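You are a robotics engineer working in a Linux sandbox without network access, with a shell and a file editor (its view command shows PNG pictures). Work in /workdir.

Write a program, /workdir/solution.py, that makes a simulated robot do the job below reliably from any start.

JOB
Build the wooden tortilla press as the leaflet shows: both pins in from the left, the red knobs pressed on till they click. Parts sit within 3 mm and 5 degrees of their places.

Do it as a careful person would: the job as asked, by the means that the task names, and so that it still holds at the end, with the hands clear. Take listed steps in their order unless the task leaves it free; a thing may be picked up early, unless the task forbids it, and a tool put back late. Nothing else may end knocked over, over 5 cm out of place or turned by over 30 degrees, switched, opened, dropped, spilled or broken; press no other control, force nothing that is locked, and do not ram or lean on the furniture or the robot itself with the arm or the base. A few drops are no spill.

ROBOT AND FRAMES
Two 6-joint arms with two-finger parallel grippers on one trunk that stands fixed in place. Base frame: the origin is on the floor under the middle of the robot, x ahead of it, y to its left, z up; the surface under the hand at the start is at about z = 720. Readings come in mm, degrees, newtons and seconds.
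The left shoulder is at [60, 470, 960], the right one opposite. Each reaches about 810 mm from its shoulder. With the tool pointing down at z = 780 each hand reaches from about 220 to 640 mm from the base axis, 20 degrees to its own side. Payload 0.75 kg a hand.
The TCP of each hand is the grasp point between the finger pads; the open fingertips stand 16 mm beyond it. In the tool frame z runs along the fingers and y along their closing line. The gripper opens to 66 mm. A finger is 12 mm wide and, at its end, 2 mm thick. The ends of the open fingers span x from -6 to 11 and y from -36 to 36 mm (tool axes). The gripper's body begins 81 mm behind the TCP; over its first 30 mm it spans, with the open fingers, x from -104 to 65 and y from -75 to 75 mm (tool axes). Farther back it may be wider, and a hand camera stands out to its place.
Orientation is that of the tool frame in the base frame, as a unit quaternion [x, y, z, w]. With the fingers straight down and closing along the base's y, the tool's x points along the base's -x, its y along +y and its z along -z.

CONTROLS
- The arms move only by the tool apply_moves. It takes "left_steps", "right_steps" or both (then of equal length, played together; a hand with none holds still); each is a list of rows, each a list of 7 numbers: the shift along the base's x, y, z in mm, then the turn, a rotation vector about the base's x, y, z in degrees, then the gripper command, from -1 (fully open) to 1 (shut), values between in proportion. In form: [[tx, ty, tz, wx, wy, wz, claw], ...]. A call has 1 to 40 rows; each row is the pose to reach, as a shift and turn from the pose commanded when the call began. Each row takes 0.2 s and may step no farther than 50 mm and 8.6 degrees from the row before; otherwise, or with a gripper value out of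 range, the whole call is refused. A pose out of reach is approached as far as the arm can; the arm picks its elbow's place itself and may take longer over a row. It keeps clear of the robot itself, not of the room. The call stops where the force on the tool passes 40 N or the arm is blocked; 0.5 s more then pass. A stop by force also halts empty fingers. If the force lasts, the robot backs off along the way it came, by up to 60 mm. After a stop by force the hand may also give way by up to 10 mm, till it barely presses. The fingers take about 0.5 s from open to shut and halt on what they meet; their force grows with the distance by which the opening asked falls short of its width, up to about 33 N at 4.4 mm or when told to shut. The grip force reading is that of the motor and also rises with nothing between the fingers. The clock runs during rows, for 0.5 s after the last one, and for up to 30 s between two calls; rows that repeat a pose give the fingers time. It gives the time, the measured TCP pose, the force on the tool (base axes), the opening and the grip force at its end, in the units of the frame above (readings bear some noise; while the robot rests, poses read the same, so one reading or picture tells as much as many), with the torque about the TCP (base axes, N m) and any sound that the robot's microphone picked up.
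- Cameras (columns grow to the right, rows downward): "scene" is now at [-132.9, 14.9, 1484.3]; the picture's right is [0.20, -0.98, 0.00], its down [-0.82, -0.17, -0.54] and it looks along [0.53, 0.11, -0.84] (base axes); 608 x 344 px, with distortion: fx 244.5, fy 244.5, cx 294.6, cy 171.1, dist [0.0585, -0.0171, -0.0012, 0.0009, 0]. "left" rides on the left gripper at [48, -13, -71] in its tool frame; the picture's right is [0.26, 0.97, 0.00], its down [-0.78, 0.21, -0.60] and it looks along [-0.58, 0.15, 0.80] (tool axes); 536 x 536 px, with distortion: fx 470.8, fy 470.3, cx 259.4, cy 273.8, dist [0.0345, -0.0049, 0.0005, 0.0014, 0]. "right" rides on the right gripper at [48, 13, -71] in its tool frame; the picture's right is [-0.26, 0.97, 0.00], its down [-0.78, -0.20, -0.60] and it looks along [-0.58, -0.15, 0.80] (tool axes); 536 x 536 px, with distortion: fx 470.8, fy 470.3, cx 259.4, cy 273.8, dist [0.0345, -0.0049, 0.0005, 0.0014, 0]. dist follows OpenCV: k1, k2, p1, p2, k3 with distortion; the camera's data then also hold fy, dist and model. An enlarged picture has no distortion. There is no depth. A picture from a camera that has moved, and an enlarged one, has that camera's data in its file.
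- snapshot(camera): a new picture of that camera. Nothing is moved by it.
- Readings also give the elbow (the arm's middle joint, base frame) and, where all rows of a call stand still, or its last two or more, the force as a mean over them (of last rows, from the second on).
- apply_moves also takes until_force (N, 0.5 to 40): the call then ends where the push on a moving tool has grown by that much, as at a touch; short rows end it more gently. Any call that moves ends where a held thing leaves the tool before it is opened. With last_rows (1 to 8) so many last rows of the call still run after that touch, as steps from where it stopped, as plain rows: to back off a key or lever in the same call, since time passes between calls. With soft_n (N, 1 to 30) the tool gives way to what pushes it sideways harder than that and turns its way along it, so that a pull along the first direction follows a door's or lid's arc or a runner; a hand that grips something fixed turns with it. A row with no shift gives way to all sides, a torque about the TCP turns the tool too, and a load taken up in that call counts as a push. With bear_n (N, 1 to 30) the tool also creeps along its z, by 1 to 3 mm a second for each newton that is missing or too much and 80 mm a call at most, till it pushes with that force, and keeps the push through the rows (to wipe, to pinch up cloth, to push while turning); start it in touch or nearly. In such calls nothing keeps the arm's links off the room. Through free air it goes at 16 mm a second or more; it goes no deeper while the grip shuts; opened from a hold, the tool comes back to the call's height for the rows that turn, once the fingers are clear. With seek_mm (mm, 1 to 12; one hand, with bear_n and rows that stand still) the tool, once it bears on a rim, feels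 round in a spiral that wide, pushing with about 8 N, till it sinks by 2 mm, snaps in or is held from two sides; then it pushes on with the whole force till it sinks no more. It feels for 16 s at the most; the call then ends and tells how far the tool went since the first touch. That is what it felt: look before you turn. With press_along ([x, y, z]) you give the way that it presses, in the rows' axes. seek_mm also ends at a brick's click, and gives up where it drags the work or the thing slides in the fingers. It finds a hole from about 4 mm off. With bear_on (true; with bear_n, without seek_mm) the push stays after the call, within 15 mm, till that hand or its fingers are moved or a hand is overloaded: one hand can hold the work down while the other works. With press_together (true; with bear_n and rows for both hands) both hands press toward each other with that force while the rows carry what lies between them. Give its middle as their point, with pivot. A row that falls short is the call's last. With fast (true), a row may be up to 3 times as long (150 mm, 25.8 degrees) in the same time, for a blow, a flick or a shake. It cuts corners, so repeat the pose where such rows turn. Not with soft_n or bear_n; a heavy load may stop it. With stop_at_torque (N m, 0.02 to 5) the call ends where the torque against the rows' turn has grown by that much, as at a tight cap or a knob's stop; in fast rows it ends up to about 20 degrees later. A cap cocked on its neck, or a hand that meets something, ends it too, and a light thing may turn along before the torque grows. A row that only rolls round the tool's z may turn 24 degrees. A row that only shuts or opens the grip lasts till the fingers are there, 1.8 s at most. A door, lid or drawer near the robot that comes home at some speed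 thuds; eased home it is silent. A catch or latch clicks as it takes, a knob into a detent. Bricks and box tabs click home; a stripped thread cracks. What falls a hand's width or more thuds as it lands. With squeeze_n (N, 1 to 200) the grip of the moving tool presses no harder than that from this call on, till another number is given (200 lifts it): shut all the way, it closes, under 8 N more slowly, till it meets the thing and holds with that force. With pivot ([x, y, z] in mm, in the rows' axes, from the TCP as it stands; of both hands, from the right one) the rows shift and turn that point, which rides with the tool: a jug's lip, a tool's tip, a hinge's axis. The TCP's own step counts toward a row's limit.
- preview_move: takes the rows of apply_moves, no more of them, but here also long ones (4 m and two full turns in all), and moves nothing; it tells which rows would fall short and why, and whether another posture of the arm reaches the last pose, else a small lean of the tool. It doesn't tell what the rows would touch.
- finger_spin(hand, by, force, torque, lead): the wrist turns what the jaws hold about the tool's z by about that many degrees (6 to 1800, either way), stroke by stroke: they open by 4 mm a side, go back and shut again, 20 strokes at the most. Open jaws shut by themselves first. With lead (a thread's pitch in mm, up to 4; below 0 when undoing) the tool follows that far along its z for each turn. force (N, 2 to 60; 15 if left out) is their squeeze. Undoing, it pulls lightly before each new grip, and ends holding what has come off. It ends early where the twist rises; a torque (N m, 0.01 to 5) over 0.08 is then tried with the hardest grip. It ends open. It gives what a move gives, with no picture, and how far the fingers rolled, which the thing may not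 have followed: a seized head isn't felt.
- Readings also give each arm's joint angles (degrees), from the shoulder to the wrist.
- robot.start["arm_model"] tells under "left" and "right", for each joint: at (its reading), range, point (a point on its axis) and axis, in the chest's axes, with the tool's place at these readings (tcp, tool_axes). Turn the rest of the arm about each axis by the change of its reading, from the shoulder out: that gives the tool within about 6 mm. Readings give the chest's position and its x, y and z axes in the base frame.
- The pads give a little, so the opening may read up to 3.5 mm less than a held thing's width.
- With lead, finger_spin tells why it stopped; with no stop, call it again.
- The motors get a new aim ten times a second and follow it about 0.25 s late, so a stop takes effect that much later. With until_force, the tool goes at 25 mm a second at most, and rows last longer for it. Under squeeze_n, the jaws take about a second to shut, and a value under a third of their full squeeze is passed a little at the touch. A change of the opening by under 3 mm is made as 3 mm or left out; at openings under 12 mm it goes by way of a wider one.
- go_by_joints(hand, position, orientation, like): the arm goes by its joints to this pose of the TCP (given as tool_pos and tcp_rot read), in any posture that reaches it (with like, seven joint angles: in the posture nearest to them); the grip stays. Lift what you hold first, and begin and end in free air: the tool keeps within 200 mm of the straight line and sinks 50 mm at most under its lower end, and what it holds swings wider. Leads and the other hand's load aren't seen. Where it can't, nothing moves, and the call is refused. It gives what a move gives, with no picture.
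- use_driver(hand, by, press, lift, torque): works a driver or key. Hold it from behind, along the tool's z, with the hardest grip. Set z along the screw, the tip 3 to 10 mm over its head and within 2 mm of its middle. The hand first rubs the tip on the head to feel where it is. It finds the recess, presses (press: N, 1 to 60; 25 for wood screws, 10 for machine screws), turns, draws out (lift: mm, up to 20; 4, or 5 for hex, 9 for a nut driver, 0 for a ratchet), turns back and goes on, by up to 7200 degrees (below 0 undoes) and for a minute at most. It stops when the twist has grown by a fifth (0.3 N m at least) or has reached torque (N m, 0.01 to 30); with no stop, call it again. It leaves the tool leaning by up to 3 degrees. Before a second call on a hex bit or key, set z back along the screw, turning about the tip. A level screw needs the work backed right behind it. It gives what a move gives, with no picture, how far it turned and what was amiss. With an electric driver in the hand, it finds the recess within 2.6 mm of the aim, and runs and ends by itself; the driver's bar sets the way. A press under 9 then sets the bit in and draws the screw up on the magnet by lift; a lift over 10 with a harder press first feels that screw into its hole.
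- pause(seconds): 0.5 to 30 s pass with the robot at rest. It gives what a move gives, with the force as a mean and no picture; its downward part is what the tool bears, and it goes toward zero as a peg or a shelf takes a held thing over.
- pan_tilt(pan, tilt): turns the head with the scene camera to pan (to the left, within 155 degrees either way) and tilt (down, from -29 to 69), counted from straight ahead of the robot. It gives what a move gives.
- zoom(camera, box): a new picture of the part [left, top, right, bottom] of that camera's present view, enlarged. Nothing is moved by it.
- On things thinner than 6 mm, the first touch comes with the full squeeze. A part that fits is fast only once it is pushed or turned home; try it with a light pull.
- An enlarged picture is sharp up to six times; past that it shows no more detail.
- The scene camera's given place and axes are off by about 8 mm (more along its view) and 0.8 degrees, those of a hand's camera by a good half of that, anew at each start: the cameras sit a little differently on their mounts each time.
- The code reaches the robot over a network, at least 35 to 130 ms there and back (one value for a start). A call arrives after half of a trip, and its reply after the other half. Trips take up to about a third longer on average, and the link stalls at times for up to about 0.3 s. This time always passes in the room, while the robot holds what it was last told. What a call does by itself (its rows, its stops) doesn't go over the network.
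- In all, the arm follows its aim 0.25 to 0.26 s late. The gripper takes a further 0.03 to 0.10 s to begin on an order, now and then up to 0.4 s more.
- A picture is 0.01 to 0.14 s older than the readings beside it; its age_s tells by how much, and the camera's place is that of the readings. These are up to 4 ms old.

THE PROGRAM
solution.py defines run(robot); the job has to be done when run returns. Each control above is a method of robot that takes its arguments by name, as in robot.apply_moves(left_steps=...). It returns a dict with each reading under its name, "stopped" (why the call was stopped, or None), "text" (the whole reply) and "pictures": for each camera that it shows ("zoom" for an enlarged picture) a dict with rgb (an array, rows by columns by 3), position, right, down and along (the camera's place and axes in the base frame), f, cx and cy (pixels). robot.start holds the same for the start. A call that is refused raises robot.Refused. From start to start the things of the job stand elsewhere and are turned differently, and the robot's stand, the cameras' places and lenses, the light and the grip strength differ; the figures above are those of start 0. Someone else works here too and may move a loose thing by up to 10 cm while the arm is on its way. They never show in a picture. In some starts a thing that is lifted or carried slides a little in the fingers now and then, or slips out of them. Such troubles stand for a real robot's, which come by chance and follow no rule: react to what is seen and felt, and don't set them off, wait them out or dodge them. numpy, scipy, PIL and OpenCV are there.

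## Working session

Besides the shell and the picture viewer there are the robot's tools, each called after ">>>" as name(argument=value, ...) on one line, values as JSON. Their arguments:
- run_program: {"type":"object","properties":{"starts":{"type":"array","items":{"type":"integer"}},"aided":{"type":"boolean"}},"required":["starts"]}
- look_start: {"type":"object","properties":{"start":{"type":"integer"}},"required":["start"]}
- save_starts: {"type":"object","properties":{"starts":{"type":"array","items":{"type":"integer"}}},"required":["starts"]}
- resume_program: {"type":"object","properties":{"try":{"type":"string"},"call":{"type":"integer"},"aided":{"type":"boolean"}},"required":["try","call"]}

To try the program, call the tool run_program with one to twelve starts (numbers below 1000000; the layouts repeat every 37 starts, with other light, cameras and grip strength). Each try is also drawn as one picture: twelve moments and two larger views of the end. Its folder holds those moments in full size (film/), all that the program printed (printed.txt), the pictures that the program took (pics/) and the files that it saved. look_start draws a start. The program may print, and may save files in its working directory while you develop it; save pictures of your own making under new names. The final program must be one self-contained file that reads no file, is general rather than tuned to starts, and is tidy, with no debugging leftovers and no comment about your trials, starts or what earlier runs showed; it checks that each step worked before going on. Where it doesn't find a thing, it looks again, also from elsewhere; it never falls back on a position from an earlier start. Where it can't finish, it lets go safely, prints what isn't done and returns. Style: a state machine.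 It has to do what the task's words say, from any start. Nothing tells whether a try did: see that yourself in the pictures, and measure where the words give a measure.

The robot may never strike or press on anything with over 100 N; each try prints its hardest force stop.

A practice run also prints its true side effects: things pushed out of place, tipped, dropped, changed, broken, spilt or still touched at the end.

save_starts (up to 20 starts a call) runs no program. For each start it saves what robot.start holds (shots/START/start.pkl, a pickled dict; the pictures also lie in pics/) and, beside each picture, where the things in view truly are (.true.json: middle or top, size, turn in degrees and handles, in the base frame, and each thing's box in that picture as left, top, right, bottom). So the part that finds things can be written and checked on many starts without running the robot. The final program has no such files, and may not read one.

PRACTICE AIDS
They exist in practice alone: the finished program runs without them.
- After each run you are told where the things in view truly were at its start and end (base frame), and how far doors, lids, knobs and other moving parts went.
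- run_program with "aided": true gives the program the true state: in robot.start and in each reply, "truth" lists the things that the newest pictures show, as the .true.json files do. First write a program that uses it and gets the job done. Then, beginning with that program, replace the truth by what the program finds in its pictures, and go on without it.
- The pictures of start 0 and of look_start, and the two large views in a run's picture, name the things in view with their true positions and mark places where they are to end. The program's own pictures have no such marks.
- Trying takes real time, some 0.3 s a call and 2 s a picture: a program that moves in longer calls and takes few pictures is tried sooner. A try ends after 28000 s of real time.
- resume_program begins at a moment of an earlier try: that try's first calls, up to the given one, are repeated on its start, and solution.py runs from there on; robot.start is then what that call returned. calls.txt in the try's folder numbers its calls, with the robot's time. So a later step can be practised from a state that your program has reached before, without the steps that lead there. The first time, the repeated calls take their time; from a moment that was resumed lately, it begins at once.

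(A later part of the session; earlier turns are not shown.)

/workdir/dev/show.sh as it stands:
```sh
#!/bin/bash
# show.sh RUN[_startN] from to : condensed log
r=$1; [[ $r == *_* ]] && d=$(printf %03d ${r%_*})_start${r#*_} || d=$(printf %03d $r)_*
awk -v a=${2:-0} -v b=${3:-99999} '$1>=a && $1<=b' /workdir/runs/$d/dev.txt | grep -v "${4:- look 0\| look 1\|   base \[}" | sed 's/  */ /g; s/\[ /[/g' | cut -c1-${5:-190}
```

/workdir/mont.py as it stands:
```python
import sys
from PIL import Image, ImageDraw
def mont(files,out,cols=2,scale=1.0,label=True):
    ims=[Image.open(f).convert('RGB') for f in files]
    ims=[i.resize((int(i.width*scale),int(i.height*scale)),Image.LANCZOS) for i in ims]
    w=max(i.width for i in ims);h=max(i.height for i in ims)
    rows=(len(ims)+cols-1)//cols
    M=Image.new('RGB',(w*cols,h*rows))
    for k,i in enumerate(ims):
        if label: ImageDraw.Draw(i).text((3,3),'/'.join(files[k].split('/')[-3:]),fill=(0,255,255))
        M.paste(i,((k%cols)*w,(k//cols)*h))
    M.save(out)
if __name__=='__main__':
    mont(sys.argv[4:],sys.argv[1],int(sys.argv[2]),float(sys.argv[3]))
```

>>> run_program(starts=[0,2,3,5,6,10,11,12,13,18], aided=true)

```text
start 0: the program ran to its end; ended at 697 s after 487 calls; force stops 0; side effects: prensa pin is still touched; picture: runs/029_start0/film.png
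truly, at the start (base frame, mm): hinge block middle [714.0, 270.0, 758.0], turned 37.0 degrees; hinge block middle [619.0, 305.0, 758.0], turned -90.0 degrees; lever post middle [503.0, 222.0, 776.0], turned -96.0 degrees; lever post middle [485.0, 305.0, 776.0], turned -90.0 degrees; press lid middle [585.0, -320.0, 753.0], turned -90.0 degrees; pressure bar middle [646.0, 423.0, 736.0], turned -21.0 degrees; press lever middle [586.0, -185.0, 741.0], turned -90.0 degrees; steel pin middle [625.0, 194.0, 745.0], turned -2.0 degrees; steel pin middle [545.0, 194.0, 745.0], turned -2.0 degrees; red knob middle [625.0, -126.0, 743.0], turned -94.0 degrees; red knob middle [545.0, -126.0, 743.0], turned -93.0 degrees; press base middle [585.0, 10.0, 743.0], turned -90.0 degrees; tortilla press board middle [585.0, 10.0, 733.0], turned -90.0 degrees
truly, at the end (base frame, mm): hinge block middle [471.0, 41.0, 782.0], turned 92.0 degrees; hinge block middle [473.0, -22.0, 782.0], turned -88.0 degrees; lever post middle [272.0, -24.0, 783.0], turned -88.0 degrees; lever post middle [270.0, 30.0, 783.0], turned -88.0 degrees; press lid middle [387.0, 6.0, 783.0], turned -88.0 degrees; pressure bar middle [646.0, 423.0, 736.0], turned -21.0 degrees; press lever middle [586.0, -185.0, 741.0], turned -90.0 degrees; steel pin middle [626.0, 194.0, 745.0], turned -180.0 degrees; steel pin middle [466.0, 136.0, 796.0], turned -178.0 degrees; red knob middle [545.0, -125.0, 743.0], turned -90.0 degrees; press base middle [375.0, 6.0, 744.0], turned -88.0 degrees; tortilla press board middle [585.0, 10.0, 733.0], turned -90.0 degrees; tortilla press leaflet middle [860.0, -32.0, 853.0], turned -95.0 degrees
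mate (hinge pin): the pin is not to be seen in the hand
mate (hinge pin): the pin is not to be seen in the hand
mate (hinge pin): the pin is not to be seen in the hand
mate (hinge pin): the pin is not to be seen in the hand

start 2: the program crashed; ended at 371 s after 262 calls; force stops 0; side effects: prensa lid is still touched; picture: runs/029_start2/film.png
truly, at the start (base frame, mm): hinge block middle [649.0, 407.0, 749.0], turned -74.0 degrees; hinge block middle [569.0, 255.0, 758.0], turned -90.0 degrees; lever post middle [501.0, 255.0, 776.0], turned -90.0 degrees; lever post middle [435.0, 255.0, 776.0], turned -90.0 degrees; press lid middle [535.0, -370.0, 753.0], turned -90.0 degrees; pressure bar middle [459.0, 342.0, 736.0], turned 126.0 degrees; press lever middle [536.0, -235.0, 741.0], turned -90.0 degrees; steel pin middle [575.0, 144.0, 745.0], turned -2.0 degrees; steel pin middle [495.0, 144.0, 745.0], turned -2.0 degrees; red knob middle [575.0, -176.0, 743.0], turned -94.0 degrees; red knob middle [495.0, -176.0, 743.0], turned -93.0 degrees; press base middle [535.0, -40.0, 743.0], turned -90.0 degrees; tortilla press board middle [535.0, -40.0, 733.0], turned -90.0 degrees
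truly, at the end (base frame, mm): hinge block middle [465.0, -71.0, 787.0], turned -92.0 degrees; hinge block middle [466.0, -9.0, 787.0], turned -92.0 degrees; lever post middle [265.0, -9.0, 783.0], turned -91.0 degrees; lever post middle [263.0, -64.0, 783.0], turned -91.0 degrees; press lid middle [377.0, -37.0, 801.0], turned -91.0 degrees; pressure bar middle [459.0, 342.0, 736.0], turned 126.0 degrees; press lever middle [536.0, -235.0, 741.0], turned -90.0 degrees; steel pin middle [575.0, 144.0, 745.0], turned 0.0 degrees; steel pin middle [495.0, 144.0, 745.0], turned 0.0 degrees; red knob middle [575.0, -175.0, 743.0], turned -90.0 degrees; red knob middle [495.0, -175.0, 743.0], turned -90.0 degrees; press base middle [369.0, -39.0, 747.0], turned -91.0 degrees; tortilla press board middle [535.0, -40.0, 733.0], turned -90.0 degrees; tortilla press leaflet middle [807.0, -19.0, 853.0], turned -94.0 degrees
mate (lid): the lid has shifted in the fingers
solution.py:808: RuntimeWarning: Mean of empty slice.
  outline = view.outlines(pixels, normals, 1.5 / (self.coarse * view.scale(points.mean(axis=0))))
  ret = um.true_divide(
Traceback (most recent call last):
  File "solution.py", line 2527, in run
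    try: job.run()
         ~~~~~~~^^
  File "solution.py", line 1772, in run
    self.state = work()
                 ~~~~^^
  File "solution.py", line 2512, in g
    try: return f(s)
                ~^^^
  File "solution.py", line 2194, in mate
    self.insert(goal, depth)
    ~~~~~~~~~~~^^^^^^^^^^^^^
  File "solution.py", line 2221, in insert
    if not self.watch(1):
           ~~~~~~~~~~^^^
  File "solution.py", line 2475, in g
    try: r = f(s, *a, **k)
             ~^^^^^^^^^^^^
  File "solution.py", line 1811, in watch
    if shares.get(part, 0) < 0.85 and not self.bench.find_in_hand(arm, views, shares):
                                          ~~~~~~~~~~~~~~~~~~~~~~~^^^^^^^^^^^^^^^^^^^^
  File "solution.py", line 1476, in find_in_hand
    merit = search.rate(part.kind, T, slides)[0]
            ~~~~~~~~~~~^^^^^^^^^^^^^^^^^^^^^^
  File "solution.py", line 808, in rate
    outline = view.outlines(pixels, normals, 1.5 / (self.coarse * view.scale(points.mean(axis=0))))
  File "solution.py", line 455, in outlines
    level = int(np.clip(np.round(-2 * np.log2(shrink)), 0, 5))
ValueError: cannot convert float NaN to integer

start 3: the program ran to its end; ended at 397 s after 281 calls; force stops 0; side effects: prensa lid is still touched; picture: runs/029_start3/film.png
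truly, at the start (base frame, mm): hinge block middle [668.0, 347.0, 758.0], turned -157.0 degrees; hinge block middle [569.0, 305.0, 758.0], turned -90.0 degrees; lever post middle [501.0, 305.0, 776.0], turned -90.0 degrees; lever post middle [435.0, 305.0, 776.0], turned -90.0 degrees; press lid middle [535.0, -320.0, 753.0], turned -90.0 degrees; pressure bar middle [532.0, 444.0, 735.0], turned -42.0 degrees; press lever middle [536.0, -185.0, 741.0], turned -90.0 degrees; steel pin middle [575.0, 194.0, 745.0], turned -2.0 degrees; steel pin middle [495.0, 194.0, 745.0], turned -2.0 degrees; red knob middle [575.0, -126.0, 743.0], turned -91.0 degrees; red knob middle [495.0, -125.0, 743.0], turned -90.0 degrees; press base middle [535.0, 10.0, 743.0], turned -90.0 degrees
truly, at the end (base frame, mm): lever post middle [266.0, 34.0, 783.0], turned -88.0 degrees; lever post middle [267.0, -21.0, 783.0], turned -88.0 degrees; press lid middle [385.0, 10.0, 887.0], turned -89.0 degrees; pressure bar middle [532.0, 445.0, 735.0], turned -42.0 degrees; press lever middle [536.0, -185.0, 741.0], turned -90.0 degrees; steel pin middle [575.0, 194.0, 745.0], turned 0.0 degrees; steel pin middle [495.0, 194.0, 745.0], turned 0.0 degrees; red knob middle [575.0, -125.0, 743.0], turned -90.0 degrees; red knob middle [495.0, -125.0, 743.0], turned -90.0 degrees; press base middle [371.0, 9.0, 747.0], turned -89.0 degrees; tortilla press board middle [535.0, 10.0, 733.0], turned -90.0 degrees; tortilla press leaflet middle [810.0, 68.0, 853.0], turned -93.0 degrees
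mate (lid): the lid has shifted in the fingers
mate (lid): the lid has shifted in the fingers
set_aside (lid): there is no place to set the lid down
set_aside (lid): there is no place to set the lid down

start 5: the program ran to its end; ended at 741 s after 489 calls; force stops 0; side effects: prensa pin is still touched; picture: runs/029_start5/film.png
truly, at the start (base frame, mm): hinge block middle [724.0, 368.0, 731.0], turned 38.0 degrees; hinge block middle [569.0, 255.0, 758.0], turned -90.0 degrees; lever post middle [501.0, 255.0, 776.0], turned -90.0 degrees; lever post middle [435.0, 255.0, 776.0], turned -90.0 degrees; press lid middle [535.0, -370.0, 753.0], turned -90.0 degrees; pressure bar middle [506.0, 409.0, 732.0], turned -82.0 degrees; press lever middle [536.0, -235.0, 741.0], turned -90.0 degrees; steel pin middle [575.0, 144.0, 745.0], turned -1.0 degrees; steel pin middle [495.0, 144.0, 745.0], turned -1.0 degrees; red knob middle [575.0, -176.0, 743.0], turned -90.0 degrees; red knob middle [495.0, -175.0, 743.0], turned -90.0 degrees; press base middle [535.0, -40.0, 743.0], turned -90.0 degrees; tortilla press board middle [535.0, -40.0, 733.0], turned -90.0 degrees
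truly, at the end (base frame, mm): hinge block middle [470.0, -14.0, 788.0], turned -92.0 degrees; hinge block middle [467.0, -77.0, 787.0], turned -92.0 degrees; lever post middle [269.0, -12.0, 783.0], turned -92.0 degrees; lever post middle [267.0, -67.0, 783.0], turned -92.0 degrees; press lid middle [383.0, -43.0, 787.0], turned -92.0 degrees; pressure bar middle [506.0, 411.0, 732.0], turned -83.0 degrees; press lever middle [536.0, -235.0, 741.0], turned -90.0 degrees; steel pin middle [574.0, 144.0, 745.0], turned 0.0 degrees; steel pin middle [471.0, 82.0, 800.0], turned -5.0 degrees; red knob middle [495.0, -176.0, 743.0], turned -90.0 degrees; press base middle [373.0, -42.0, 748.0], turned -92.0 degrees; tortilla press board middle [535.0, -40.0, 733.0], turned -90.0 degrees; tortilla press leaflet middle [810.0, -63.0, 853.0], turned -95.0 degrees
mate (hinge pin): the pin is not to be seen in the hand
mate (hinge pin): the pin is not to be seen in the hand
mate (hinge pin): the pin is not to be seen in the hand
mate (hinge pin): the pin is not to be seen in the hand

start 6: the program ran to its end; ended at 1131 s after 734 calls; force stops 0; side effects: none; picture: runs/029_start6/film.png
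truly, at the start (base frame, mm): hinge block middle [497.0, 414.0, 758.0], turned 156.0 degrees; hinge block middle [569.0, 305.0, 758.0], turned -90.0 degrees; lever post middle [501.0, 305.0, 776.0], turned -90.0 degrees; lever post middle [435.0, 246.0, 776.0], turned 0.0 degrees; press lid middle [535.0, -320.0, 753.0], turned -90.0 degrees; pressure bar middle [589.0, 418.0, 736.0], turned -130.0 degrees; press lever middle [536.0, -185.0, 741.0], turned -90.0 degrees; steel pin middle [575.0, 194.0, 745.0], turned -2.0 degrees; steel pin middle [495.0, 194.0, 745.0], turned -2.0 degrees; red knob middle [575.0, -126.0, 743.0], turned -94.0 degrees; red knob middle [495.0, -126.0, 743.0], turned -93.0 degrees; press base middle [535.0, 10.0, 743.0], turned -90.0 degrees; tortilla press board middle [535.0, 10.0, 733.0], turned -90.0 degrees
truly, at the end (base frame, mm): hinge block middle [470.0, -26.0, 788.0], turned -90.0 degrees; hinge block middle [471.0, 37.0, 788.0], turned -90.0 degrees; lever post middle [270.0, 37.0, 784.0], turned -91.0 degrees; lever post middle [269.0, -20.0, 783.0], turned -91.0 degrees; press lid middle [386.0, 6.0, 787.0], turned -90.0 degrees; pressure bar middle [358.0, 6.0, 805.0], turned -90.0 degrees; press lever middle [366.0, 10.0, 825.0], turned -90.0 degrees; steel pin middle [496.0, 193.0, 745.0], turned -1.0 degrees; steel pin middle [469.0, 8.0, 800.0], turned 0.0 degrees; red knob middle [575.0, -126.0, 743.0], turned -90.0 degrees; red knob middle [469.0, -47.0, 800.0], turned 0.0 degrees; tortilla press board middle [535.0, 10.0, 733.0], turned -90.0 degrees; press base middle [375.0, 7.0, 748.0], turned -91.0 degrees; yellow t-shirt middle [535.0, -532.0, 758.0], its own corners (two of the hem, then the upper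 outer ends) [[537.0, -605.0, 721.0], [527.0, -544.0, 721.0], [621.0, -477.0, 721.0], [455.0, -586.0, 721.0]], the middle of its top edge [537.0, -452.0, 732.0], 18% lying open; tortilla press leaflet middle [814.0, -19.0, 853.0], turned -87.0 degrees
mate (hinge pin): the pin is not to be seen in the hand
mate (hinge pin): the pin is not to be seen in the hand

start 10: the program ran to its end; ended at 1110 s after 691 calls; force stops 1, the hardest at 40 N; side effects: prensa pin is still touched; prensa knob is still touched; picture: runs/029_start10/film.png
truly, at the start (base frame, mm): hinge block middle [713.0, 319.0, 758.0], turned 78.0 degrees; hinge block middle [619.0, 255.0, 758.0], turned -90.0 degrees; lever post middle [551.0, 255.0, 776.0], turned -90.0 degrees; lever post middle [485.0, 255.0, 776.0], turned -90.0 degrees; press lid middle [585.0, -370.0, 753.0], turned -90.0 degrees; pressure bar middle [647.0, 382.0, 736.0], turned 14.0 degrees; press lever middle [586.0, -235.0, 741.0], turned -90.0 degrees; steel pin middle [625.0, 144.0, 745.0], turned -2.0 degrees; steel pin middle [545.0, 144.0, 745.0], turned -2.0 degrees; red knob middle [625.0, -176.0, 743.0], turned -94.0 degrees; red knob middle [545.0, -176.0, 743.0], turned -93.0 degrees; press base middle [585.0, -40.0, 743.0], turned -90.0 degrees; tortilla press board middle [585.0, -40.0, 733.0], turned -90.0 degrees
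truly, at the end (base frame, mm): hinge block middle [467.0, -9.0, 793.0], turned 91.0 degrees; hinge block middle [465.0, -72.0, 788.0], turned -90.0 degrees; lever post middle [266.0, -63.0, 783.0], turned -91.0 degrees; lever post middle [266.0, -8.0, 783.0], turned -90.0 degrees; press lid middle [380.0, -41.0, 788.0], turned -90.0 degrees; pressure bar middle [647.0, 381.0, 736.0], turned 14.0 degrees; press lever middle [587.0, -236.0, 741.0], turned -90.0 degrees; steel pin middle [545.0, 143.0, 782.0], turned 0.0 degrees; steel pin middle [462.0, -38.0, 803.0], turned 165.0 degrees; red knob middle [328.0, -469.0, 980.0], turned -66.0 degrees; red knob middle [463.0, -94.0, 801.0], turned 16.0 degrees; tortilla press board middle [585.0, -41.0, 733.0], turned -90.0 degrees; press base middle [371.0, -37.0, 744.0], turned -91.0 degrees; yellow t-shirt middle [585.0, -582.0, 758.0], its own corners (two of the hem, then the upper outer ends) [[587.0, -655.0, 721.0], [577.0, -594.0, 721.0], [671.0, -527.0, 721.0], [505.0, -636.0, 721.0]], the middle of its top edge [587.0, -502.0, 732.0], 18% lying open; tortilla press leaflet middle [851.0, -44.0, 853.0], turned -88.0 degrees
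mate (hinge pin): the pin is not to be seen in the hand
mate (hinge knob): the knob is not where it was let go
mate (hinge knob): the knob has shifted in the fingers
mate (hinge pin): the pin does not go in

start 11: the program ran to its end; ended at 623 s after 422 calls; force stops 0; side effects: prensa pin is still touched; picture: runs/029_start11/film.png
truly, at the start (base frame, mm): hinge block middle [718.0, 349.0, 758.0], turned -137.0 degrees; hinge block middle [619.0, 305.0, 758.0], turned -90.0 degrees; lever post middle [490.0, 223.0, 776.0], turned 5.0 degrees; lever post middle [485.0, 305.0, 776.0], turned -90.0 degrees; press lid middle [585.0, -320.0, 753.0], turned -90.0 degrees; pressure bar middle [540.0, 455.0, 734.0], turned 43.0 degrees; press lever middle [586.0, -185.0, 741.0], turned -90.0 degrees; steel pin middle [625.0, 194.0, 745.0], turned -1.0 degrees; steel pin middle [545.0, 194.0, 745.0], turned -1.0 degrees; red knob middle [625.0, -126.0, 743.0], turned -91.0 degrees; red knob middle [545.0, -126.0, 743.0], turned -90.0 degrees; press base middle [585.0, 10.0, 743.0], turned -90.0 degrees; tortilla press board middle [585.0, 10.0, 733.0], turned -90.0 degrees
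truly, at the end (base frame, mm): hinge block middle [476.0, 42.0, 782.0], turned -87.0 degrees; hinge block middle [478.0, -20.0, 782.0], turned -88.0 degrees; lever post middle [276.0, -21.0, 783.0], turned -88.0 degrees; lever post middle [275.0, 34.0, 783.0], turned -88.0 degrees; press lid middle [392.0, 8.0, 784.0], turned -88.0 degrees; pressure bar middle [540.0, 455.0, 734.0], turned 43.0 degrees; press lever middle [586.0, -185.0, 741.0], turned -90.0 degrees; steel pin middle [624.0, 194.0, 745.0], turned 0.0 degrees; steel pin middle [470.0, 137.0, 797.0], turned -8.0 degrees; red knob middle [545.0, -125.0, 743.0], turned -90.0 degrees; press base middle [380.0, 9.0, 745.0], turned -89.0 degrees; tortilla press board middle [585.0, 10.0, 733.0], turned -90.0 degrees; tortilla press leaflet middle [859.0, 29.0, 853.0], turned -87.0 degrees
mate (lid): the lid has shifted in the fingers
mate (hinge pin): the pin is not to be seen in the hand
mate (hinge pin): the pin is not to be seen in the hand
mate (hinge pin): the pin is not to be seen in the hand
mate (hinge pin): the pin is not to be seen in the hand

start 12: the program crashed; ended at 699 s after 472 calls; force stops 0; side effects: prensa lever is still touched; picture: runs/029_start12/film.png
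truly, at the start (base frame, mm): hinge block middle [589.0, 453.0, 731.0], turned -103.0 degrees; hinge block middle [569.0, 255.0, 758.0], turned -90.0 degrees; lever post middle [501.0, 255.0, 776.0], turned -90.0 degrees; lever post middle [435.0, 255.0, 776.0], turned -90.0 degrees; press lid middle [535.0, -370.0, 753.0], turned -90.0 degrees; pressure bar middle [462.0, 342.0, 736.0], turned 63.0 degrees; press lever middle [536.0, -235.0, 741.0], turned -90.0 degrees; steel pin middle [575.0, 144.0, 745.0], turned -2.0 degrees; steel pin middle [495.0, 144.0, 745.0], turned -2.0 degrees; red knob middle [575.0, -176.0, 743.0], turned -91.0 degrees; red knob middle [495.0, -176.0, 743.0], turned -90.0 degrees; press base middle [535.0, -40.0, 743.0], turned -90.0 degrees; tortilla press board middle [535.0, -40.0, 733.0], turned -90.0 degrees
truly, at the end (base frame, mm): hinge block middle [478.0, -12.0, 789.0], turned 88.0 degrees; hinge block middle [476.0, -76.0, 789.0], turned -92.0 degrees; lever post middle [275.0, -66.0, 783.0], turned -91.0 degrees; lever post middle [276.0, -11.0, 783.0], turned -91.0 degrees; press lid middle [392.0, -40.0, 788.0], turned -92.0 degrees; pressure bar middle [365.0, -39.0, 806.0], turned -92.0 degrees; press lever middle [366.0, -39.0, 881.0], turned -91.0 degrees; steel pin middle [576.0, 144.0, 745.0], turned -180.0 degrees; steel pin middle [476.0, -41.0, 801.0], turned 177.0 degrees; red knob middle [575.0, -176.0, 743.0], turned -90.0 degrees; red knob middle [474.0, -97.0, 801.0], turned 0.0 degrees; press base middle [381.0, -41.0, 748.0], turned -92.0 degrees; tortilla press board middle [535.0, -40.0, 733.0], turned -90.0 degrees
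mate (lid): the lid has shifted in the fingers
solution.py:808: RuntimeWarning: Mean of empty slice.
  outline = view.outlines(pixels, normals, 1.5 / (self.coarse * view.scale(points.mean(axis=0))))
  ret = um.true_divide(
Traceback (most recent call last):
  File "solution.py", line 2527, in run
    try: job.run()
         ~~~~~~~^^
  File "solution.py", line 1772, in run
    self.state = work()
                 ~~~~^^
  File "solution.py", line 2512, in g
    try: return f(s)
                ~^^^
  File "solution.py", line 2185, in mate
    if not self.watch(0):
           ~~~~~~~~~~^^^
  File "solution.py", line 2475, in g
    try: r = f(s, *a, **k)
             ~^^^^^^^^^^^^
  File "solution.py", line 1811, in watch
    if shares.get(part, 0) < 0.85 and not self.bench.find_in_hand(arm, views, shares):
                                          ~~~~~~~~~~~~~~~~~~~~~~~^^^^^^^^^^^^^^^^^^^^
  File "solution.py", line 1476, in find_in_hand
    merit = search.rate(part.kind, T, slides)[0]
            ~~~~~~~~~~~^^^^^^^^^^^^^^^^^^^^^^
  File "solution.py", line 808, in rate
    outline = view.outlines(pixels, normals, 1.5 / (self.coarse * view.scale(points.mean(axis=0))))
  File "solution.py", line 455, in outlines
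    level = int(np.clip(np.round(-2 * np.log2(shrink)), 0, 5))
ValueError: cannot convert float NaN to integer

start 13: the program ran to its end; ended at 796 s after 519 calls; force stops 0; side effects: prensa pin is still touched; picture: runs/029_start13/film.png
truly, at the start (base frame, mm): hinge block middle [698.0, 364.0, 758.0], turned 85.0 degrees; hinge block middle [619.0, 305.0, 758.0], turned -90.0 degrees; lever post middle [551.0, 305.0, 776.0], turned -90.0 degrees; lever post middle [486.0, 237.0, 776.0], turned -15.0 degrees; press lid middle [585.0, -320.0, 753.0], turned -90.0 degrees; pressure bar middle [575.0, 418.0, 736.0], turned -144.0 degrees; press lever middle [586.0, -185.0, 741.0], turned -90.0 degrees; steel pin middle [625.0, 194.0, 745.0], turned -2.0 degrees; steel pin middle [545.0, 194.0, 745.0], turned -2.0 degrees; red knob middle [625.0, -126.0, 743.0], turned -94.0 degrees; red knob middle [545.0, -126.0, 743.0], turned -93.0 degrees; yellow t-shirt middle [585.0, -532.0, 758.0], its own corners (two of the hem, then the upper outer ends) [[587.0, -605.0, 721.0], [577.0, -544.0, 721.0], [671.0, -477.0, 721.0], [505.0, -586.0, 721.0]], the middle of its top edge [587.0, -452.0, 732.0], 18% lying open
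truly, at the end (base frame, mm): hinge block middle [463.0, -43.0, 781.0], turned 87.0 degrees; hinge block middle [467.0, 21.0, 781.0], turned -93.0 degrees; lever post middle [266.0, 29.0, 783.0], turned -93.0 degrees; lever post middle [263.0, -26.0, 783.0], turned -94.0 degrees; press lid middle [379.0, -6.0, 783.0], turned -94.0 degrees; pressure bar middle [575.0, 417.0, 736.0], turned -144.0 degrees; press lever middle [586.0, -186.0, 741.0], turned -90.0 degrees; steel pin middle [543.0, 192.0, 779.0], turned 0.0 degrees; steel pin middle [464.0, -8.0, 793.0], turned 177.0 degrees; red knob middle [625.0, -126.0, 743.0], turned -90.0 degrees; red knob middle [545.0, -126.0, 743.0], turned -90.0 degrees; tortilla press board middle [585.0, 9.0, 733.0], turned -90.0 degrees; press base middle [369.0, -5.0, 744.0], turned -93.0 degrees; yellow t-shirt middle [585.0, -532.0, 758.0], its own corners (two of the hem, then the upper outer ends) [[587.0, -605.0, 721.0], [577.0, -544.0, 721.0], [671.0, -477.0, 721.0], [505.0, -586.0, 721.0]], the middle of its top edge [587.0, -452.0, 732.0], 18% lying open; tortilla press leaflet middle [856.0, 57.0, 853.0], turned -91.0 degrees
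mate (hinge pin): the pin is not to be seen in the hand
mate (hinge pin): the pin is not where it was let go
mate (hinge pin): the pin does not go in

start 18: the program ran to its end; ended at 896 s after 560 calls; force stops 0; side effects: prensa pin is still touched; picture: runs/029_start18/film.png
truly, at the start (base frame, mm): hinge block middle [583.0, 446.0, 731.0], turned 63.0 degrees; hinge block middle [569.0, 255.0, 758.0], turned -90.0 degrees; lever post middle [501.0, 255.0, 776.0], turned -90.0 degrees; lever post middle [435.0, 255.0, 776.0], turned -90.0 degrees; press lid middle [535.0, -370.0, 753.0], turned -90.0 degrees; pressure bar middle [479.0, 391.0, 736.0], turned 10.0 degrees; press lever middle [536.0, -235.0, 741.0], turned -90.0 degrees; steel pin middle [575.0, 144.0, 745.0], turned -2.0 degrees; steel pin middle [495.0, 144.0, 745.0], turned -2.0 degrees; red knob middle [575.0, -175.0, 743.0], turned -90.0 degrees; red knob middle [495.0, -175.0, 743.0], turned -90.0 degrees; press base middle [535.0, -40.0, 743.0], turned -90.0 degrees; tortilla press board middle [535.0, -40.0, 733.0], turned -90.0 degrees
truly, at the end (base frame, mm): hinge block middle [472.0, -11.0, 788.0], turned -92.0 degrees; hinge block middle [470.0, -74.0, 788.0], turned -92.0 degrees; lever post middle [474.0, 428.0, 739.0], turned -119.0 degrees; lever post middle [269.0, -65.0, 783.0], turned -91.0 degrees; press lid middle [387.0, -41.0, 787.0], turned -91.0 degrees; pressure bar middle [359.0, -40.0, 805.0], turned 88.0 degrees; press lever middle [360.0, 0.0, 802.0], turned 179.0 degrees; steel pin middle [290.0, 56.0, 956.0], turned -176.0 degrees; steel pin middle [470.0, -40.0, 800.0], turned -1.0 degrees; red knob middle [575.0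, -176.0, 743.0], turned -90.0 degrees; red knob middle [469.0, -96.0, 800.0], turned 0.0 degrees; press base middle [375.0, -40.0, 748.0], turned -92.0 degrees; yellow t-shirt middle [535.0, -582.0, 758.0], its own corners (two of the hem, then the upper outer ends) [[537.0, -655.0, 721.0], [527.0, -594.0, 721.0], [621.0, -527.0, 721.0], [455.0, -636.0, 721.0]], the middle of its top edge [537.0, -502.0, 732.0], 18% lying open; tortilla press board middle [535.0, -40.0, 733.0], turned -90.0 degrees
mate (pressure bar): the left hand met something on its way
mate (pressure bar): the bar has slipped from the fingers
mate (lever pin): the pin is not to be seen in the hand
mate (lever pin): the pin is not to be seen in the hand
mate (lever pin): the pin is not to be seen in the hand
pick (lever): no grasp suits the lever
pick (lever): no grasp suits the lever
```

```bash
cd /workdir; for d in runs/029_*; do echo $d $(stat -c %y $d/st/$(ls -tr $d/st | head -1) | cut -c12-19) $(stat -c %y $d/st/$(ls -t $d/st | head -1) | cut -c12-19) $(tail -1 $d/dev.txt | cut -c1-60); done; for s in 0 6 10 13; do echo "--- $s"; grep -n "pin\b" runs/029_start$s/dev.txt | grep -i "look\|TROUBLE" | sed 's/.*look \([0-9_]*\).*pin \([0-9.]*\) .*pin \([0-9.]*\).*/\1 \2 \3/' | tail -22 | cut -c1-70 | tr '\n' ';' ; done
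```

```text
runs/029_start0 20:59:15 21:23:04 487 697 stopped by request
runs/029_start10 20:59:01 21:39:37 691 1110 stopped by request
runs/029_start11 20:59:29 21:17:34 422 623 stopped by request
runs/029_start12 20:59:01 21:21:00
runs/029_start13 20:59:17 21:26:15 519 796 stopped by request
runs/029_start18 20:59:01 21:25:27 560 896 stopped by request
runs/029_start2 20:59:16 21:10:31
runs/029_start3 20:59:01 21:11:44 281 395 stopped by request
runs/029_start5 20:59:17 21:23:58 489 741 stopped by request
runs/029_start6 20:59:29 21:34:22 734 1131 stopped by request
--- 0
352: 389   556 look 0389_066 board 0.96 base 0.96 lid 0.98 lever 0.92 ;355: 389   556   TROUBLE the pin is not to be seen in the hand;0394_067 0.75 0.82;0398_068 0.66 0.74;0405_069 0.71 0.76;0410_070 0.60 0.79;377: 414   596 look 0414_071 board 0.95 base 0.97 lid 0.99 lever 0.99 ;384: 420   603 look 0420_072 board 0.96 base 0.97 lid 1.00 lever 0.97 ;390: 425   610 look 0425_073 board 0.95 base 0.95 lid 1.00 lever 0.90 ;0431_074 0.76 0.65;402: 435   621 look 0435_075 board 0.94 base 0.96 lid 0.99 lever 0.89 ;405: 435   621   TROUBLE the pin is not to be seen in the hand;0440_076 0.47 0.83;0444_077 0.66 0.69;0455_078 0.73 0.71;0459_079 0.62 0.71;427: 462   661 look 0462_080 board 0.96 base 0.96 lid 1.00 lever 0.98 ;434: 470   670 look 0470_081 board 0.94 base 0.94 lid 1.00 lever 0.95 ;440: 475   676 look 0475_082 board 0.94 base 0.93 lid 0.98 lever 0.90 ;0481_083 0.72 0.66;452: 485   689 look 0485_084 board 0.94 base 0.95 lid 0.99 lever 0.86 ;455: 485   689   TROUBLE the pin is not to be seen in the hand;--- 6
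560: 627   905 look 0627_106 board 0.88 base 0.87 lid 0.96 lever 0.76 ;0631_107 0.72 1.00;0635_108 0.75 0.78;0645_109 0.79 0.78;0649_110 0.76 0.77;0653_111 0.83 0.81;0659_112 0.89 0.80;0662_113 0.89 0.77;0669_114 0.84 0.81;0674_115 0.83 0.82;0680_116 0.91 0.79;0686_117 0.84 0.79;0689_118 0.84 0.77;0697_119 0.77 0.76;0701_120 0.79 0.76;0704_121 0.87 0.81;0710_122 0.87 0.78;0713_123 0.84 0.81;0722_124 0.73 0.80;0725_125 0.85 0.83;0728_126 0.86 0.76;0734_127 0.85 0.80;--- 10
542: 611   955 look 0611_127 board 0.79 base 0.69 lid 0.93 lever 0.98 ;543: 611   955 look 0611_128 board 0.81 base 0.73 lid 0.97 lever 0.98 ;544: 611   955 look 0611_129 board 0.82 base 0.74 lid 0.98 lever 0.98 ;545: 611   955 look 0611_130 board 0.80 base 0.71 lid 0.95 lever 0.98 ;550: 624   977 look 0624_131 board 0.83 base 0.75 lid 0.97 lever 0.96 ;554: 629   982 look 0629_132 board 0.83 base 0.76 lid 0.97 lever 0.97 ;558: 635   995 look 0635_133 board 0.84 base 0.79 lid 0.98 lever 0.94 ;562: 641  1009 look 0641_134 board 0.83 base 0.78 lid 1.00 lever 0.92 ;565: 642  1012   TROUBLE the pin does not go in;571: 647  1022 look 0647_135 board 0.66 base 0.35 lid 0.33 lever 0.89 ;572: 647  1022 look 0647_136 board 0.69 base 0.47 lid 0.62 lever 0.89 ;573: 647  1022 look 0647_137 board 0.82 base 0.73 lid 0.95 lever 0.89 ;574: 647  1022 look 0647_138 board 0.81 base 0.69 lid 0.91 lever 0.89 ;580: 659  1045 look 0659_139 board 0.85 base 0.78 lid 0.97 lever 0.82 ;584: 670  1059 look 0670_140 board 0.82 base 0.79 lid 0.96 lever 0.70 ;589: 676  1066 look 0676_141 board 0.79 base 0.58 lid 0.69 lever 0.88 ;590: 676  1066 look 0676_142 board 0.81 base 0.65 lid 0.83 lever 0.88 ;591: 676  1066 look 0676_143 board 0.86 base 0.85 lid 0.96 lever 0.88 ;592: 676  1066 look 0676_144 board 0.87 base 0.87 lid 0.96 lever 0.88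 ;599: 677  1066 look 0677_145 board 0.87 base 0.88 lid 0.98 lever 0.89 ;602: 680  1074 look 0680_146 board 0.86 base 0.84 lid 0.95 lever 0.85 ;605: 683  1097 look 0683_147 board 0.85 base 0.84 lid 1.00 lever 0.91 ;--- 13
399: 423   619 look 0423_083 board 0.93 base 0.95 lid 0.97 lever 0.91 ;400: 423   619 look 0423_084 board 0.93 base 0.95 lid 0.97 lever 0.91 ;401: 423   619 look 0423_085 board 0.93 base 0.95 lid 0.98 lever 0.91 ;405: 435   638 look 0435_086 board 0.76 base 0.59 lid 0.56 lever 0.91 ;406: 435   638 look 0435_087 board 0.92 base 0.94 lid 0.98 lever 0.91 ;407: 435   638 look 0435_088 board 0.91 base 0.93 lid 0.98 lever 0.91 ;408: 435   638 look 0435_089 board 0.92 base 0.94 lid 0.98 lever 0.91 ;413: 448   659 look 0448_090 board 0.91 base 0.92 lid 0.97 lever 0.89 ;417: 453   665 look 0453_091 board 0.91 base 0.94 lid 0.98 lever 0.93 ;421: 459   677 look 0459_092 board 0.91 base 0.94 lid 1.00 lever 0.89 ;425: 465   690 look 0465_093 board 0.93 base 0.97 lid 1.00 lever 0.91 ;428: 466   694   TROUBLE the pin does not go in;434: 471   704 look 0471_094 board 0.65 base 0.29 lid 0.27 lever 0.87 ;435: 471   704 look 0471_095 board 0.70 base 0.38 lid 0.40 lever 0.87 ;436: 471   704 look 0471_096 board 0.89 base 0.93 lid 0.96 lever 0.87 ;437: 471   704 look 0471_097 board 0.89 base 0.93 lid 0.96 lever 0.87 ;443: 483   725 look 0483_098 board 0.88 base 0.88 lid 0.98 lever 0.88 ;447: 495   740 look 0495_099 board 0.89 base 0.93 lid 0.98 lever 0.83 ;452: 501   747 look 0501_100 board 0.88 base 0.94 lid 0.97 lever 0.93 ;459: 502   747 look 0502_101 board 0.89 base 0.97 lid 1.00 lever 0.86 ;463: 506   760 look 0506_102 board 0.93 base 0.95 lid 0.99 lever 0.93 ;0510_103 0.87 0.33;
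```

```bash
cd /workdir; dev/show.sh 29_0 335 392 'xxx' 230 | sed 's/board [0-9.]* //; s/lever [0-9.]* //' | grep -v '   base \[\| base \[' | cut -c1-200; python mont.py m.png 1 1 runs/029_start0/ov/0389_066.jpg runs/029_start0/ov/0384*.jpg 2>&1 | tail -1
```

```text
 335 491 travel r [328. -471.3 977.8] miss 4.1 1.2 q [1. -16. 120. -2. 74. 1.]
 337 491 look 0337_056 base 0.94 lid 0.99 knob 0.84 knob 0.89 post 1.00 post 1.00 block 0.97 block 0.87 pin 0.67 pin 0.88 finger 0.77 finger 0.92 | l 0.4/0.2 r 0.0/0.0 cpu 0.6
 337 491 watch True nose [1.7 124.5 1.6] ang 1.4 sd [0.3 0.3 0.5 0.3 0.9 0.2] F [10.8 -5.5 -6.3] gap 20.3
 338 500 travel r [472.7 -44.7 847.4] miss 2.3 0.4 q [32. 42. 86. 75. 48. -23.]
 341 500 look 0341_057 base 0.89 lid 0.96 knob 0.89 block 0.78 block 0.92 bar 0.92 pin 0.65 pin 0.88 finger 0.75 finger 0.88 | l 0.2/0.0 r 0.9/0.3 cpu 0.8
 343 504 settle r 1 calls miss [-0.7 -0.5 -0.6] ang 0.3 F [9.5 5.1 -3.1]
 346 504 look 0346_058 base 0.91 lid 0.99 knob 0.91 block 0.81 block 0.91 bar 0.89 pin 0.68 pin 0.89 finger 0.76 finger 0.86 | l 0.1/0.0 r 0.5/0.1 cpu 0.7
 347 507 press 1 calls r miss [0.8 -0.4 2.6] F [-12. -7.9 5.3]
 348 508 travel l [466.8 181.2 790.7] miss 2.1 0.2 q [27. 32. 98. 31. 40. -84.]
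 348 508 settle l 0 calls miss [1.8 -0.8 0.9] ang 0.2 F [-11.7 7.3 2.3]
 350 508 look 0350_059 base 0.95 lid 1.00 knob 0.89 post 1.00 post 0.99 block 0.95 block 0.91 pin 0.60 pin 0.87 finger 0.79 finger 0.94 | l 0.1/0.1 r 0.0/0.0 cpu 0.6
 350 508 watch True nose [-1.7 125.9 -0.8] ang 0.1 sd [0.3 0.2 0.4 0.2 0.7 0.2] F [-11.7 7.3 2.3] gap 20.3
 355 515 settle l 5 calls miss [0.9 -0.2 1.1] ang 0.9 F [-5.4 3.2 4.1]
 357 515 look 0357_060 base 0.96 lid 0.99 knob 0.92 post 0.99 post 1.00 block 0.93 block 0.95 pin 0.90 finger 0.78 finger 0.93 | l 0.3/0.1 r 0.0/0.0 cpu 0.6
 357 515 watch True nose [-1.3 103.2 -1.3] ang 0.7 sd [0.2 0.2 0.4 0.2 0.7 0.1] F [-5.4 3.2 4.1] gap 20.3
 358 517 settle l 1 calls miss [0.2 -0.3 -0.2] ang 0.6 F [-14.2 8.3 1.7]
 359 518 press 1 calls l miss [-0.2 0.9 -1.5] F [-13. 9.3 2.9]
 360 519 press 1 calls l miss [-1. 1.1 -2.1] F [-13.6 10.4 3.3]
 362 522 press 2 calls l miss [-3.1 -4.5 0.1] F [-12.9 16.2 4.7]
 364 522 look 0364_061 base 0.97 lid 1.00 knob 0.92 post 1.00 block 0.94 block 0.96 pin 0.86 finger 0.76 finger 0.91 | l 0.3/0.1 r 0.0/0.0 cpu 0.6
 364 522 watch True nose [2.9 85.3 3. ] ang 1.6 sd [0.3 0.3 0.5 0.3 0.7 0.2] F [-12.9 16.2 4.7] gap 20.3
 367 527 press 2 calls l miss [-2.4 -4.4 0.8] F [-17.9 18.8 4. ]
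 369 527 look 0369_062 base 0.97 lid 1.00 knob 0.90 post 0.98 block 0.92 block 0.96 pin 0.85 finger 0.73 finger 0.92 | l 0.3/0.0 r 0.0/0.0 cpu 0.6
 369 527 watch True nose [2.8 85. 2.6] ang 2.0 sd [0.3 0.3 0.5 0.3 0.7 0.2] F [-17.9 18.8 4. ] gap 20.3
 372 537 press 1 calls l miss [-0.2 0.7 -0.6] F [-15.4 10.2 2.5]
 374 537 look 0374_063 base 0.95 lid 0.99 knob 0.93 post 1.00 post 0.98 block 0.92 block 0.93 pin 0.81 finger 0.74 finger 0.90 | l 0.1/0.1 r 0.0/0.0 cpu 0.6
 374 537 watch True nose [0.7 78.7 1.3] ang 1.4 sd [0.3 0.3 0.5 0.3 0.8 0.2] F [-15.4 10.2 2.5] gap 20.3
 375 541 press 1 calls l miss [1.1 0.5 -0.7] F [-15. 11.5 1.7]
 376 542 press 1 calls l miss [-0.7 1.1 -1. ] F [-15.4 11.5 1.5]
 377 544 press 1 calls l miss [0.5 2.1 -1. ] F [-8.8 7.9 3.8]
 379 544 look 0379_064 base 0.95 lid 0.99 knob 0.94 post 0.99 post 0.99 block 0.96 block 0.95 pin 0.73 finger 0.74 finger 0.95 | l 0.2/0.1 r 0.0/0.0 cpu 0.6
 379 544 watch True nose [-1.2 50. 1.4] ang 1.0 sd [0.4 0.3 0.8 0.4 0.8 0.2] F [-8.8 7.9 3.8] gap 20.3
 380 547 press 1 calls l miss [0. 1.5 -1.4] F [-15.6 12.3 1.7]
 381 548 press 1 calls l miss [1.5 0.2 -1.2] F [-15.6 11.6 1.5]
 382 549 press 1 calls l miss [0.6 0.7 -1.8] F [-13.4 11.9 2.7]
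 383 551 press 1 calls l miss [1.8 0.1 -1.4] F [-15.4 12.8 1.4]
 385 551 look 0385_065 base 0.95 lid 0.99 knob 0.95 post 0.95 post 1.00 block 0.95 block 0.94 pin 0.86 pin 0.66 finger 0.76 finger 0.93 | l 0.1/0.0 r 0.0/0.0 cpu 0.6
 385 551 watch True nose [-1.1 17.9 1.2] ang 1.0 sd [0.5 0.3 1.1 0.6 0.8 0.3] F [-15.4 12.8 1.4] gap 20.3
 386 554 press 1 calls l miss [0.3 0.7 -1.1] F [-8.5 9.6 3.3]
 387 556 press 1 calls l miss [1.5 0.3 0.1] F [-17.2 16.2 2.1]
 389 556 look 0389_066 base 0.96 lid 0.98 knob 0.88 post 0.99 post 1.00 block 0.97 block 0.95 pin 0.73 finger 0.71 finger 0.95 | l 0.1/0.0 r 0.0/0.0 cpu 0.6
 389 556 ! watch the pin is not to be seen in the hand
 389 556 TROUBLE the pin is not to be seen in the hand
 391 565 ===== next_step hinge pin 2 cpu 117
 391 565 placed lid [16. -1.2 0.1] [-0.1 -0. 0.6] misfit [0.4 0.5 0.6]
 391 565 ===== mate hinge pin 3 cpu 117
 392 570 travel r [327. -469.6 981.3] miss 7.4 1.4 q [1. -16. 120. -2. 75. 1.]
FileNotFoundError: [Errno 2] No such file or directory: 'runs/029_start0/ov/0384*.jpg'
```

```bash
cd /workdir; python mont.py m.png 1 1 runs/029_start0/ov/0385_065.jpg runs/029_start0/ov/0389_066.jpg
```

```text
(no output)
```

View /workdir/m.png

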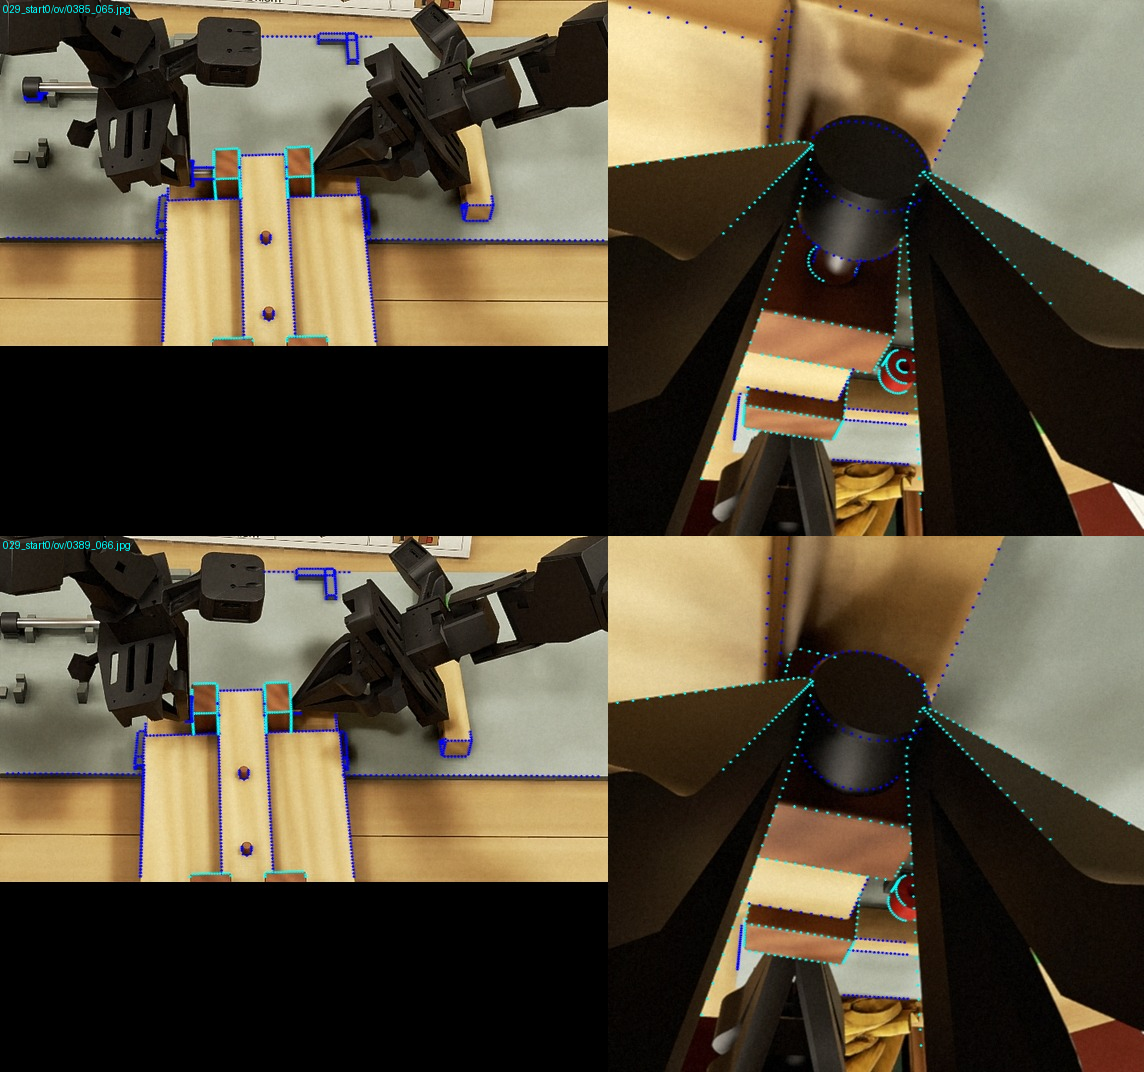

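```bash
cd /workdir; cat > dev/s.sh <<'E'
#!/bin/bash
# s.sh RUN_start from to kind : log with only the shares of base and this kind
/workdir/dev/show.sh $1 $2 $3 "${5:- base \[}" 400 | python3 -c "
import sys,re
for l in sys.stdin:
    l=l.rstrip()
    if ' look ' in l:
        a,b=l.split('|'); w=a.split(); l=' '.join(w[:4]+['%s %s'%(k,v) for k,v in zip(w[4::2],w[5::2]) if k in ('base',)+tuple('$4'.split(','))])
    l=re.sub(r' sd \[.*?\]','',l); l=re.sub(r'^ *(\d+) +\d+ ',r'\1 ',l)
    print(l[:150])"
E
chmod +x dev/s.sh; grep -n "===== pick lid" runs/029_start{2,3,11,12}/dev.txt | cut -c1-70; dev/s.sh 29_3 200 290 lid
```

```text
runs/029_start2/dev.txt:181: 167   247 ===== pick lid 1 cpu 53
runs/029_start3/dev.txt:179: 179   261 ===== pick lid 1 cpu 51
runs/029_start11/dev.txt:219: 220   331 ===== pick lid 1 cpu 73
runs/029_start11/dev.txt:224: 224   344 ===== pick lid 2 cpu 82
runs/029_start12/dev.txt:184: 175   280 ===== pick lid 1 cpu 55
202 look 0202_037 base 0.92 lid 0.90
202 watch True nose [0.2 -0.2 51.9] ang 0.5 F [3.9 4.3 3. ] gap 39.8
204 settle r 2 calls miss [-0. 0.4 0.8] ang 0.4 F [0.2 -1.1 -10. ]
205 press 1 calls r miss [1.2 -0.3 2.8] F [-11.2 -19.7 -1.5]
206 press 1 calls r miss [1.1 -0.9 0.7] F [-3.8 -5.4 1. ]
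207 press 1 calls r miss [1. 0.1 1.8] F [-11.8 -22. -2.1]
208 press 1 calls r miss [1.4 -0. 1.3] F [5.7 12.6 -0.8]
211 look 0211_038 base 0.93 lid 0.90
211 watch True nose [-1.3 -0.2 29. ] ang 1.2 F [5.7 12.6 -0.8] gap 39.8
214 settle r 3 calls miss [0.3 -0.9 -0.4] ang 0.3 F [-3.2 -6.8 -10.9]
216 press 2 calls r miss [1.5 -0.8 1.1] F [-11.7 -22.4 0.6]
218 press 2 calls r miss [3. 1.3 3.6] F [8.2 19.4 -2. ]
221 look 0221_039 base 0.75 lid 0.90
221 look 0221_040 base 0.73 lid 0.90
221 look 0221_041 base 0.86 lid 0.89
221 look 0221_042 base 0.83 lid 0.89
221 watch True nose [-1.9 -1.6 25.4] ang 4.9 F [8.2 19.4 -2. ] gap 39.8
224 settle r 3 calls miss [1.2 -1.5 -1.6] ang 0.6 F [-7.3 -11.2 1.2]
226 press 2 calls r miss [2.9 0.5 2.3] F [-6.5 -9.3 4.2]
229 press 3 calls r miss [2.2 -2. -2.6] F [-14.1 -21.4 6.5]
231 press 2 calls r miss [2. -2.9 -6.8] F [-13.4 -18.6 9.7]
234 look 0234_043 base 0.69 lid 0.88
234 look 0234_044 base 0.69 lid 0.88
234 look 0234_045 base 0.82 lid 0.90
234 look 0234_046 base 0.82 lid 0.90
234 watch False nose [-3.5 4.4 27.7] ang 8.8 F [-13.4 -18.6 9.7] gap 39.8
234 TROUBLE the lid has shifted in the fingers
235 ===== next_step lid 1 cpu 66
235 placed left lever post [-100.2 27.3 1. ] [-0.4 -0. -0. ] misfit [0.9 0.4 0.4]
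235 ===== mate lid 2 cpu 66
236 travel l [328. 470.9 974.5] miss 1.3 0.4 q [-0. -15. 119. -0. 77. -1.]
238 look 0238_047 lid 0.97
238 watch True nose [6.6 -1.4 109.1] ang 9.1 F [-2.3 -3. -12.2] gap 39.8
239 travel l [429.9 149.1 898.1] miss 3.1 0.3 q [25. 32. 80. 41. 78. -50.]
240 travel r [378.3 11.1 887.3] miss 1.8 0.4 q [58. 50. 40. -4. 90. 60.]
240 settle r 0 calls miss [-0.1 -0.9 -2. ] ang 0.4 F [-19.7 -29.6 -8.3]
243 look 0243_048 base 0.92 lid 0.95
243 watch True nose [13. 1.3 98.9] ang 0.4 F [-19.7 -29.6 -8.3] gap 39.8
244 settle r 1 calls miss [0.1 0.2 -0.6] ang 0.1 F [4.8 6.3 3.4]
247 look 0247_049 base 0.81 lid 0.94
247 watch True nose [-0.4 -0.2 49.6] ang 0.3 F [4.8 6.3 3.4] gap 39.8
247 settle r 0 calls miss [0.3 0.2 0.4] ang 0.3 F [4.8 6.3 3.4]
248 press 1 calls r miss [-0.5 1. 2.4] F [-17.9 -26.3 -4.6]
249 press 1 calls r miss [1.1 0.5 1.2] F [-7.4 -13.8 -1.3]
250 press 1 calls r miss [0.6 0.6 1.7] F [16.5 27.6 -5.6]
251 press 1 calls r miss [0.1 0.3 2.5] F [-17.7 -25.4 -4.5]
254 look 0254_050 base 0.89 lid 0.94
254 watch True nose [-0.1 -0.4 28.5] ang 0.6 F [-17.7 -25.4 -4.5] gap 39.8
257 settle r 3 calls miss [0.4 -1. 0.5] ang 0.4 F [10.9 19.7 -7. ]
259 press 2 calls r miss [1.1 0.4 2.5] F [-0.8 -1. -4.2]
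261 press 2 calls r miss [1.2 -0.2 1.2] F [-11.7 -16.9 1.9]
264 look 0264_051 base 0.94 lid 0.94
264 watch True nose [-1.1 -0.8 27.1] ang 5.4 F [-11.7 -16.9 1.9] gap 39.8
267 settle r 3 calls miss [0.3 -1. -1.8] ang 0.6 F [-5. -5.9 3.5]
269 press 2 calls r miss [1.7 -0.8 1.6] F [-2.3 0. 5.9]
272 press 3 calls r miss [1.9 -2. -2.8] F [-5.8 -5.1 10.2]
275 look 0275_052 base 0.84 lid 0.55
275 watch False nose [-2.8 0.3 28. ] ang 8.9 F [-5.8 -5.1 10.2] gap 39.8
275 TROUBLE the lid has shifted in the fingers
276 ===== next_step lid 2 cpu 74
276 placed left lever post [-100.2 27.3 0.9] [-0.4 -0. -0. ] misfit [0.9 0.4 0.4]
276 ===== mate lid 3 cpu 74
277 travel l [327.5 470.4 976.1] miss 2.2 0.5 q [0. -15. 119. -0. 77. -1.]
279 look 0279_053 lid 0.96
279 watch True nose [11. -2.2 112.3] ang 9.2 F [-15.7 -22.5 -6.5] gap 39.8
279 ===== set_aside lid 1 cpu 75
279 TROUBLE there is no place to set the lid down
279 ===== next_step lid 3 cpu 75
279 placed left lever post [-100.2 27.3 0.9] [-0.4 -0. -0. ] misfit [0.9 0.4 0.4]
279 ===== mate lid 4 cpu 75
281 look 0281_054 lid 0.95
281 watch True nose [11.1 -2.2 112.1] ang 9.2 F [-15.7 -22.5 -6.5] gap 39.8
281 ===== set_aside lid 2 cpu 76
281 TROUBLE there is no place to set the lid down
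281 ===== next_step lid 4 cpu 77
281 placed left lever post [-100.2 27.3 0.9] [-0.4 -0. -0. ] misfit [0.9 0.4 0.4]
281 ===== mate lid 5 cpu 77
281 stopped by request
```

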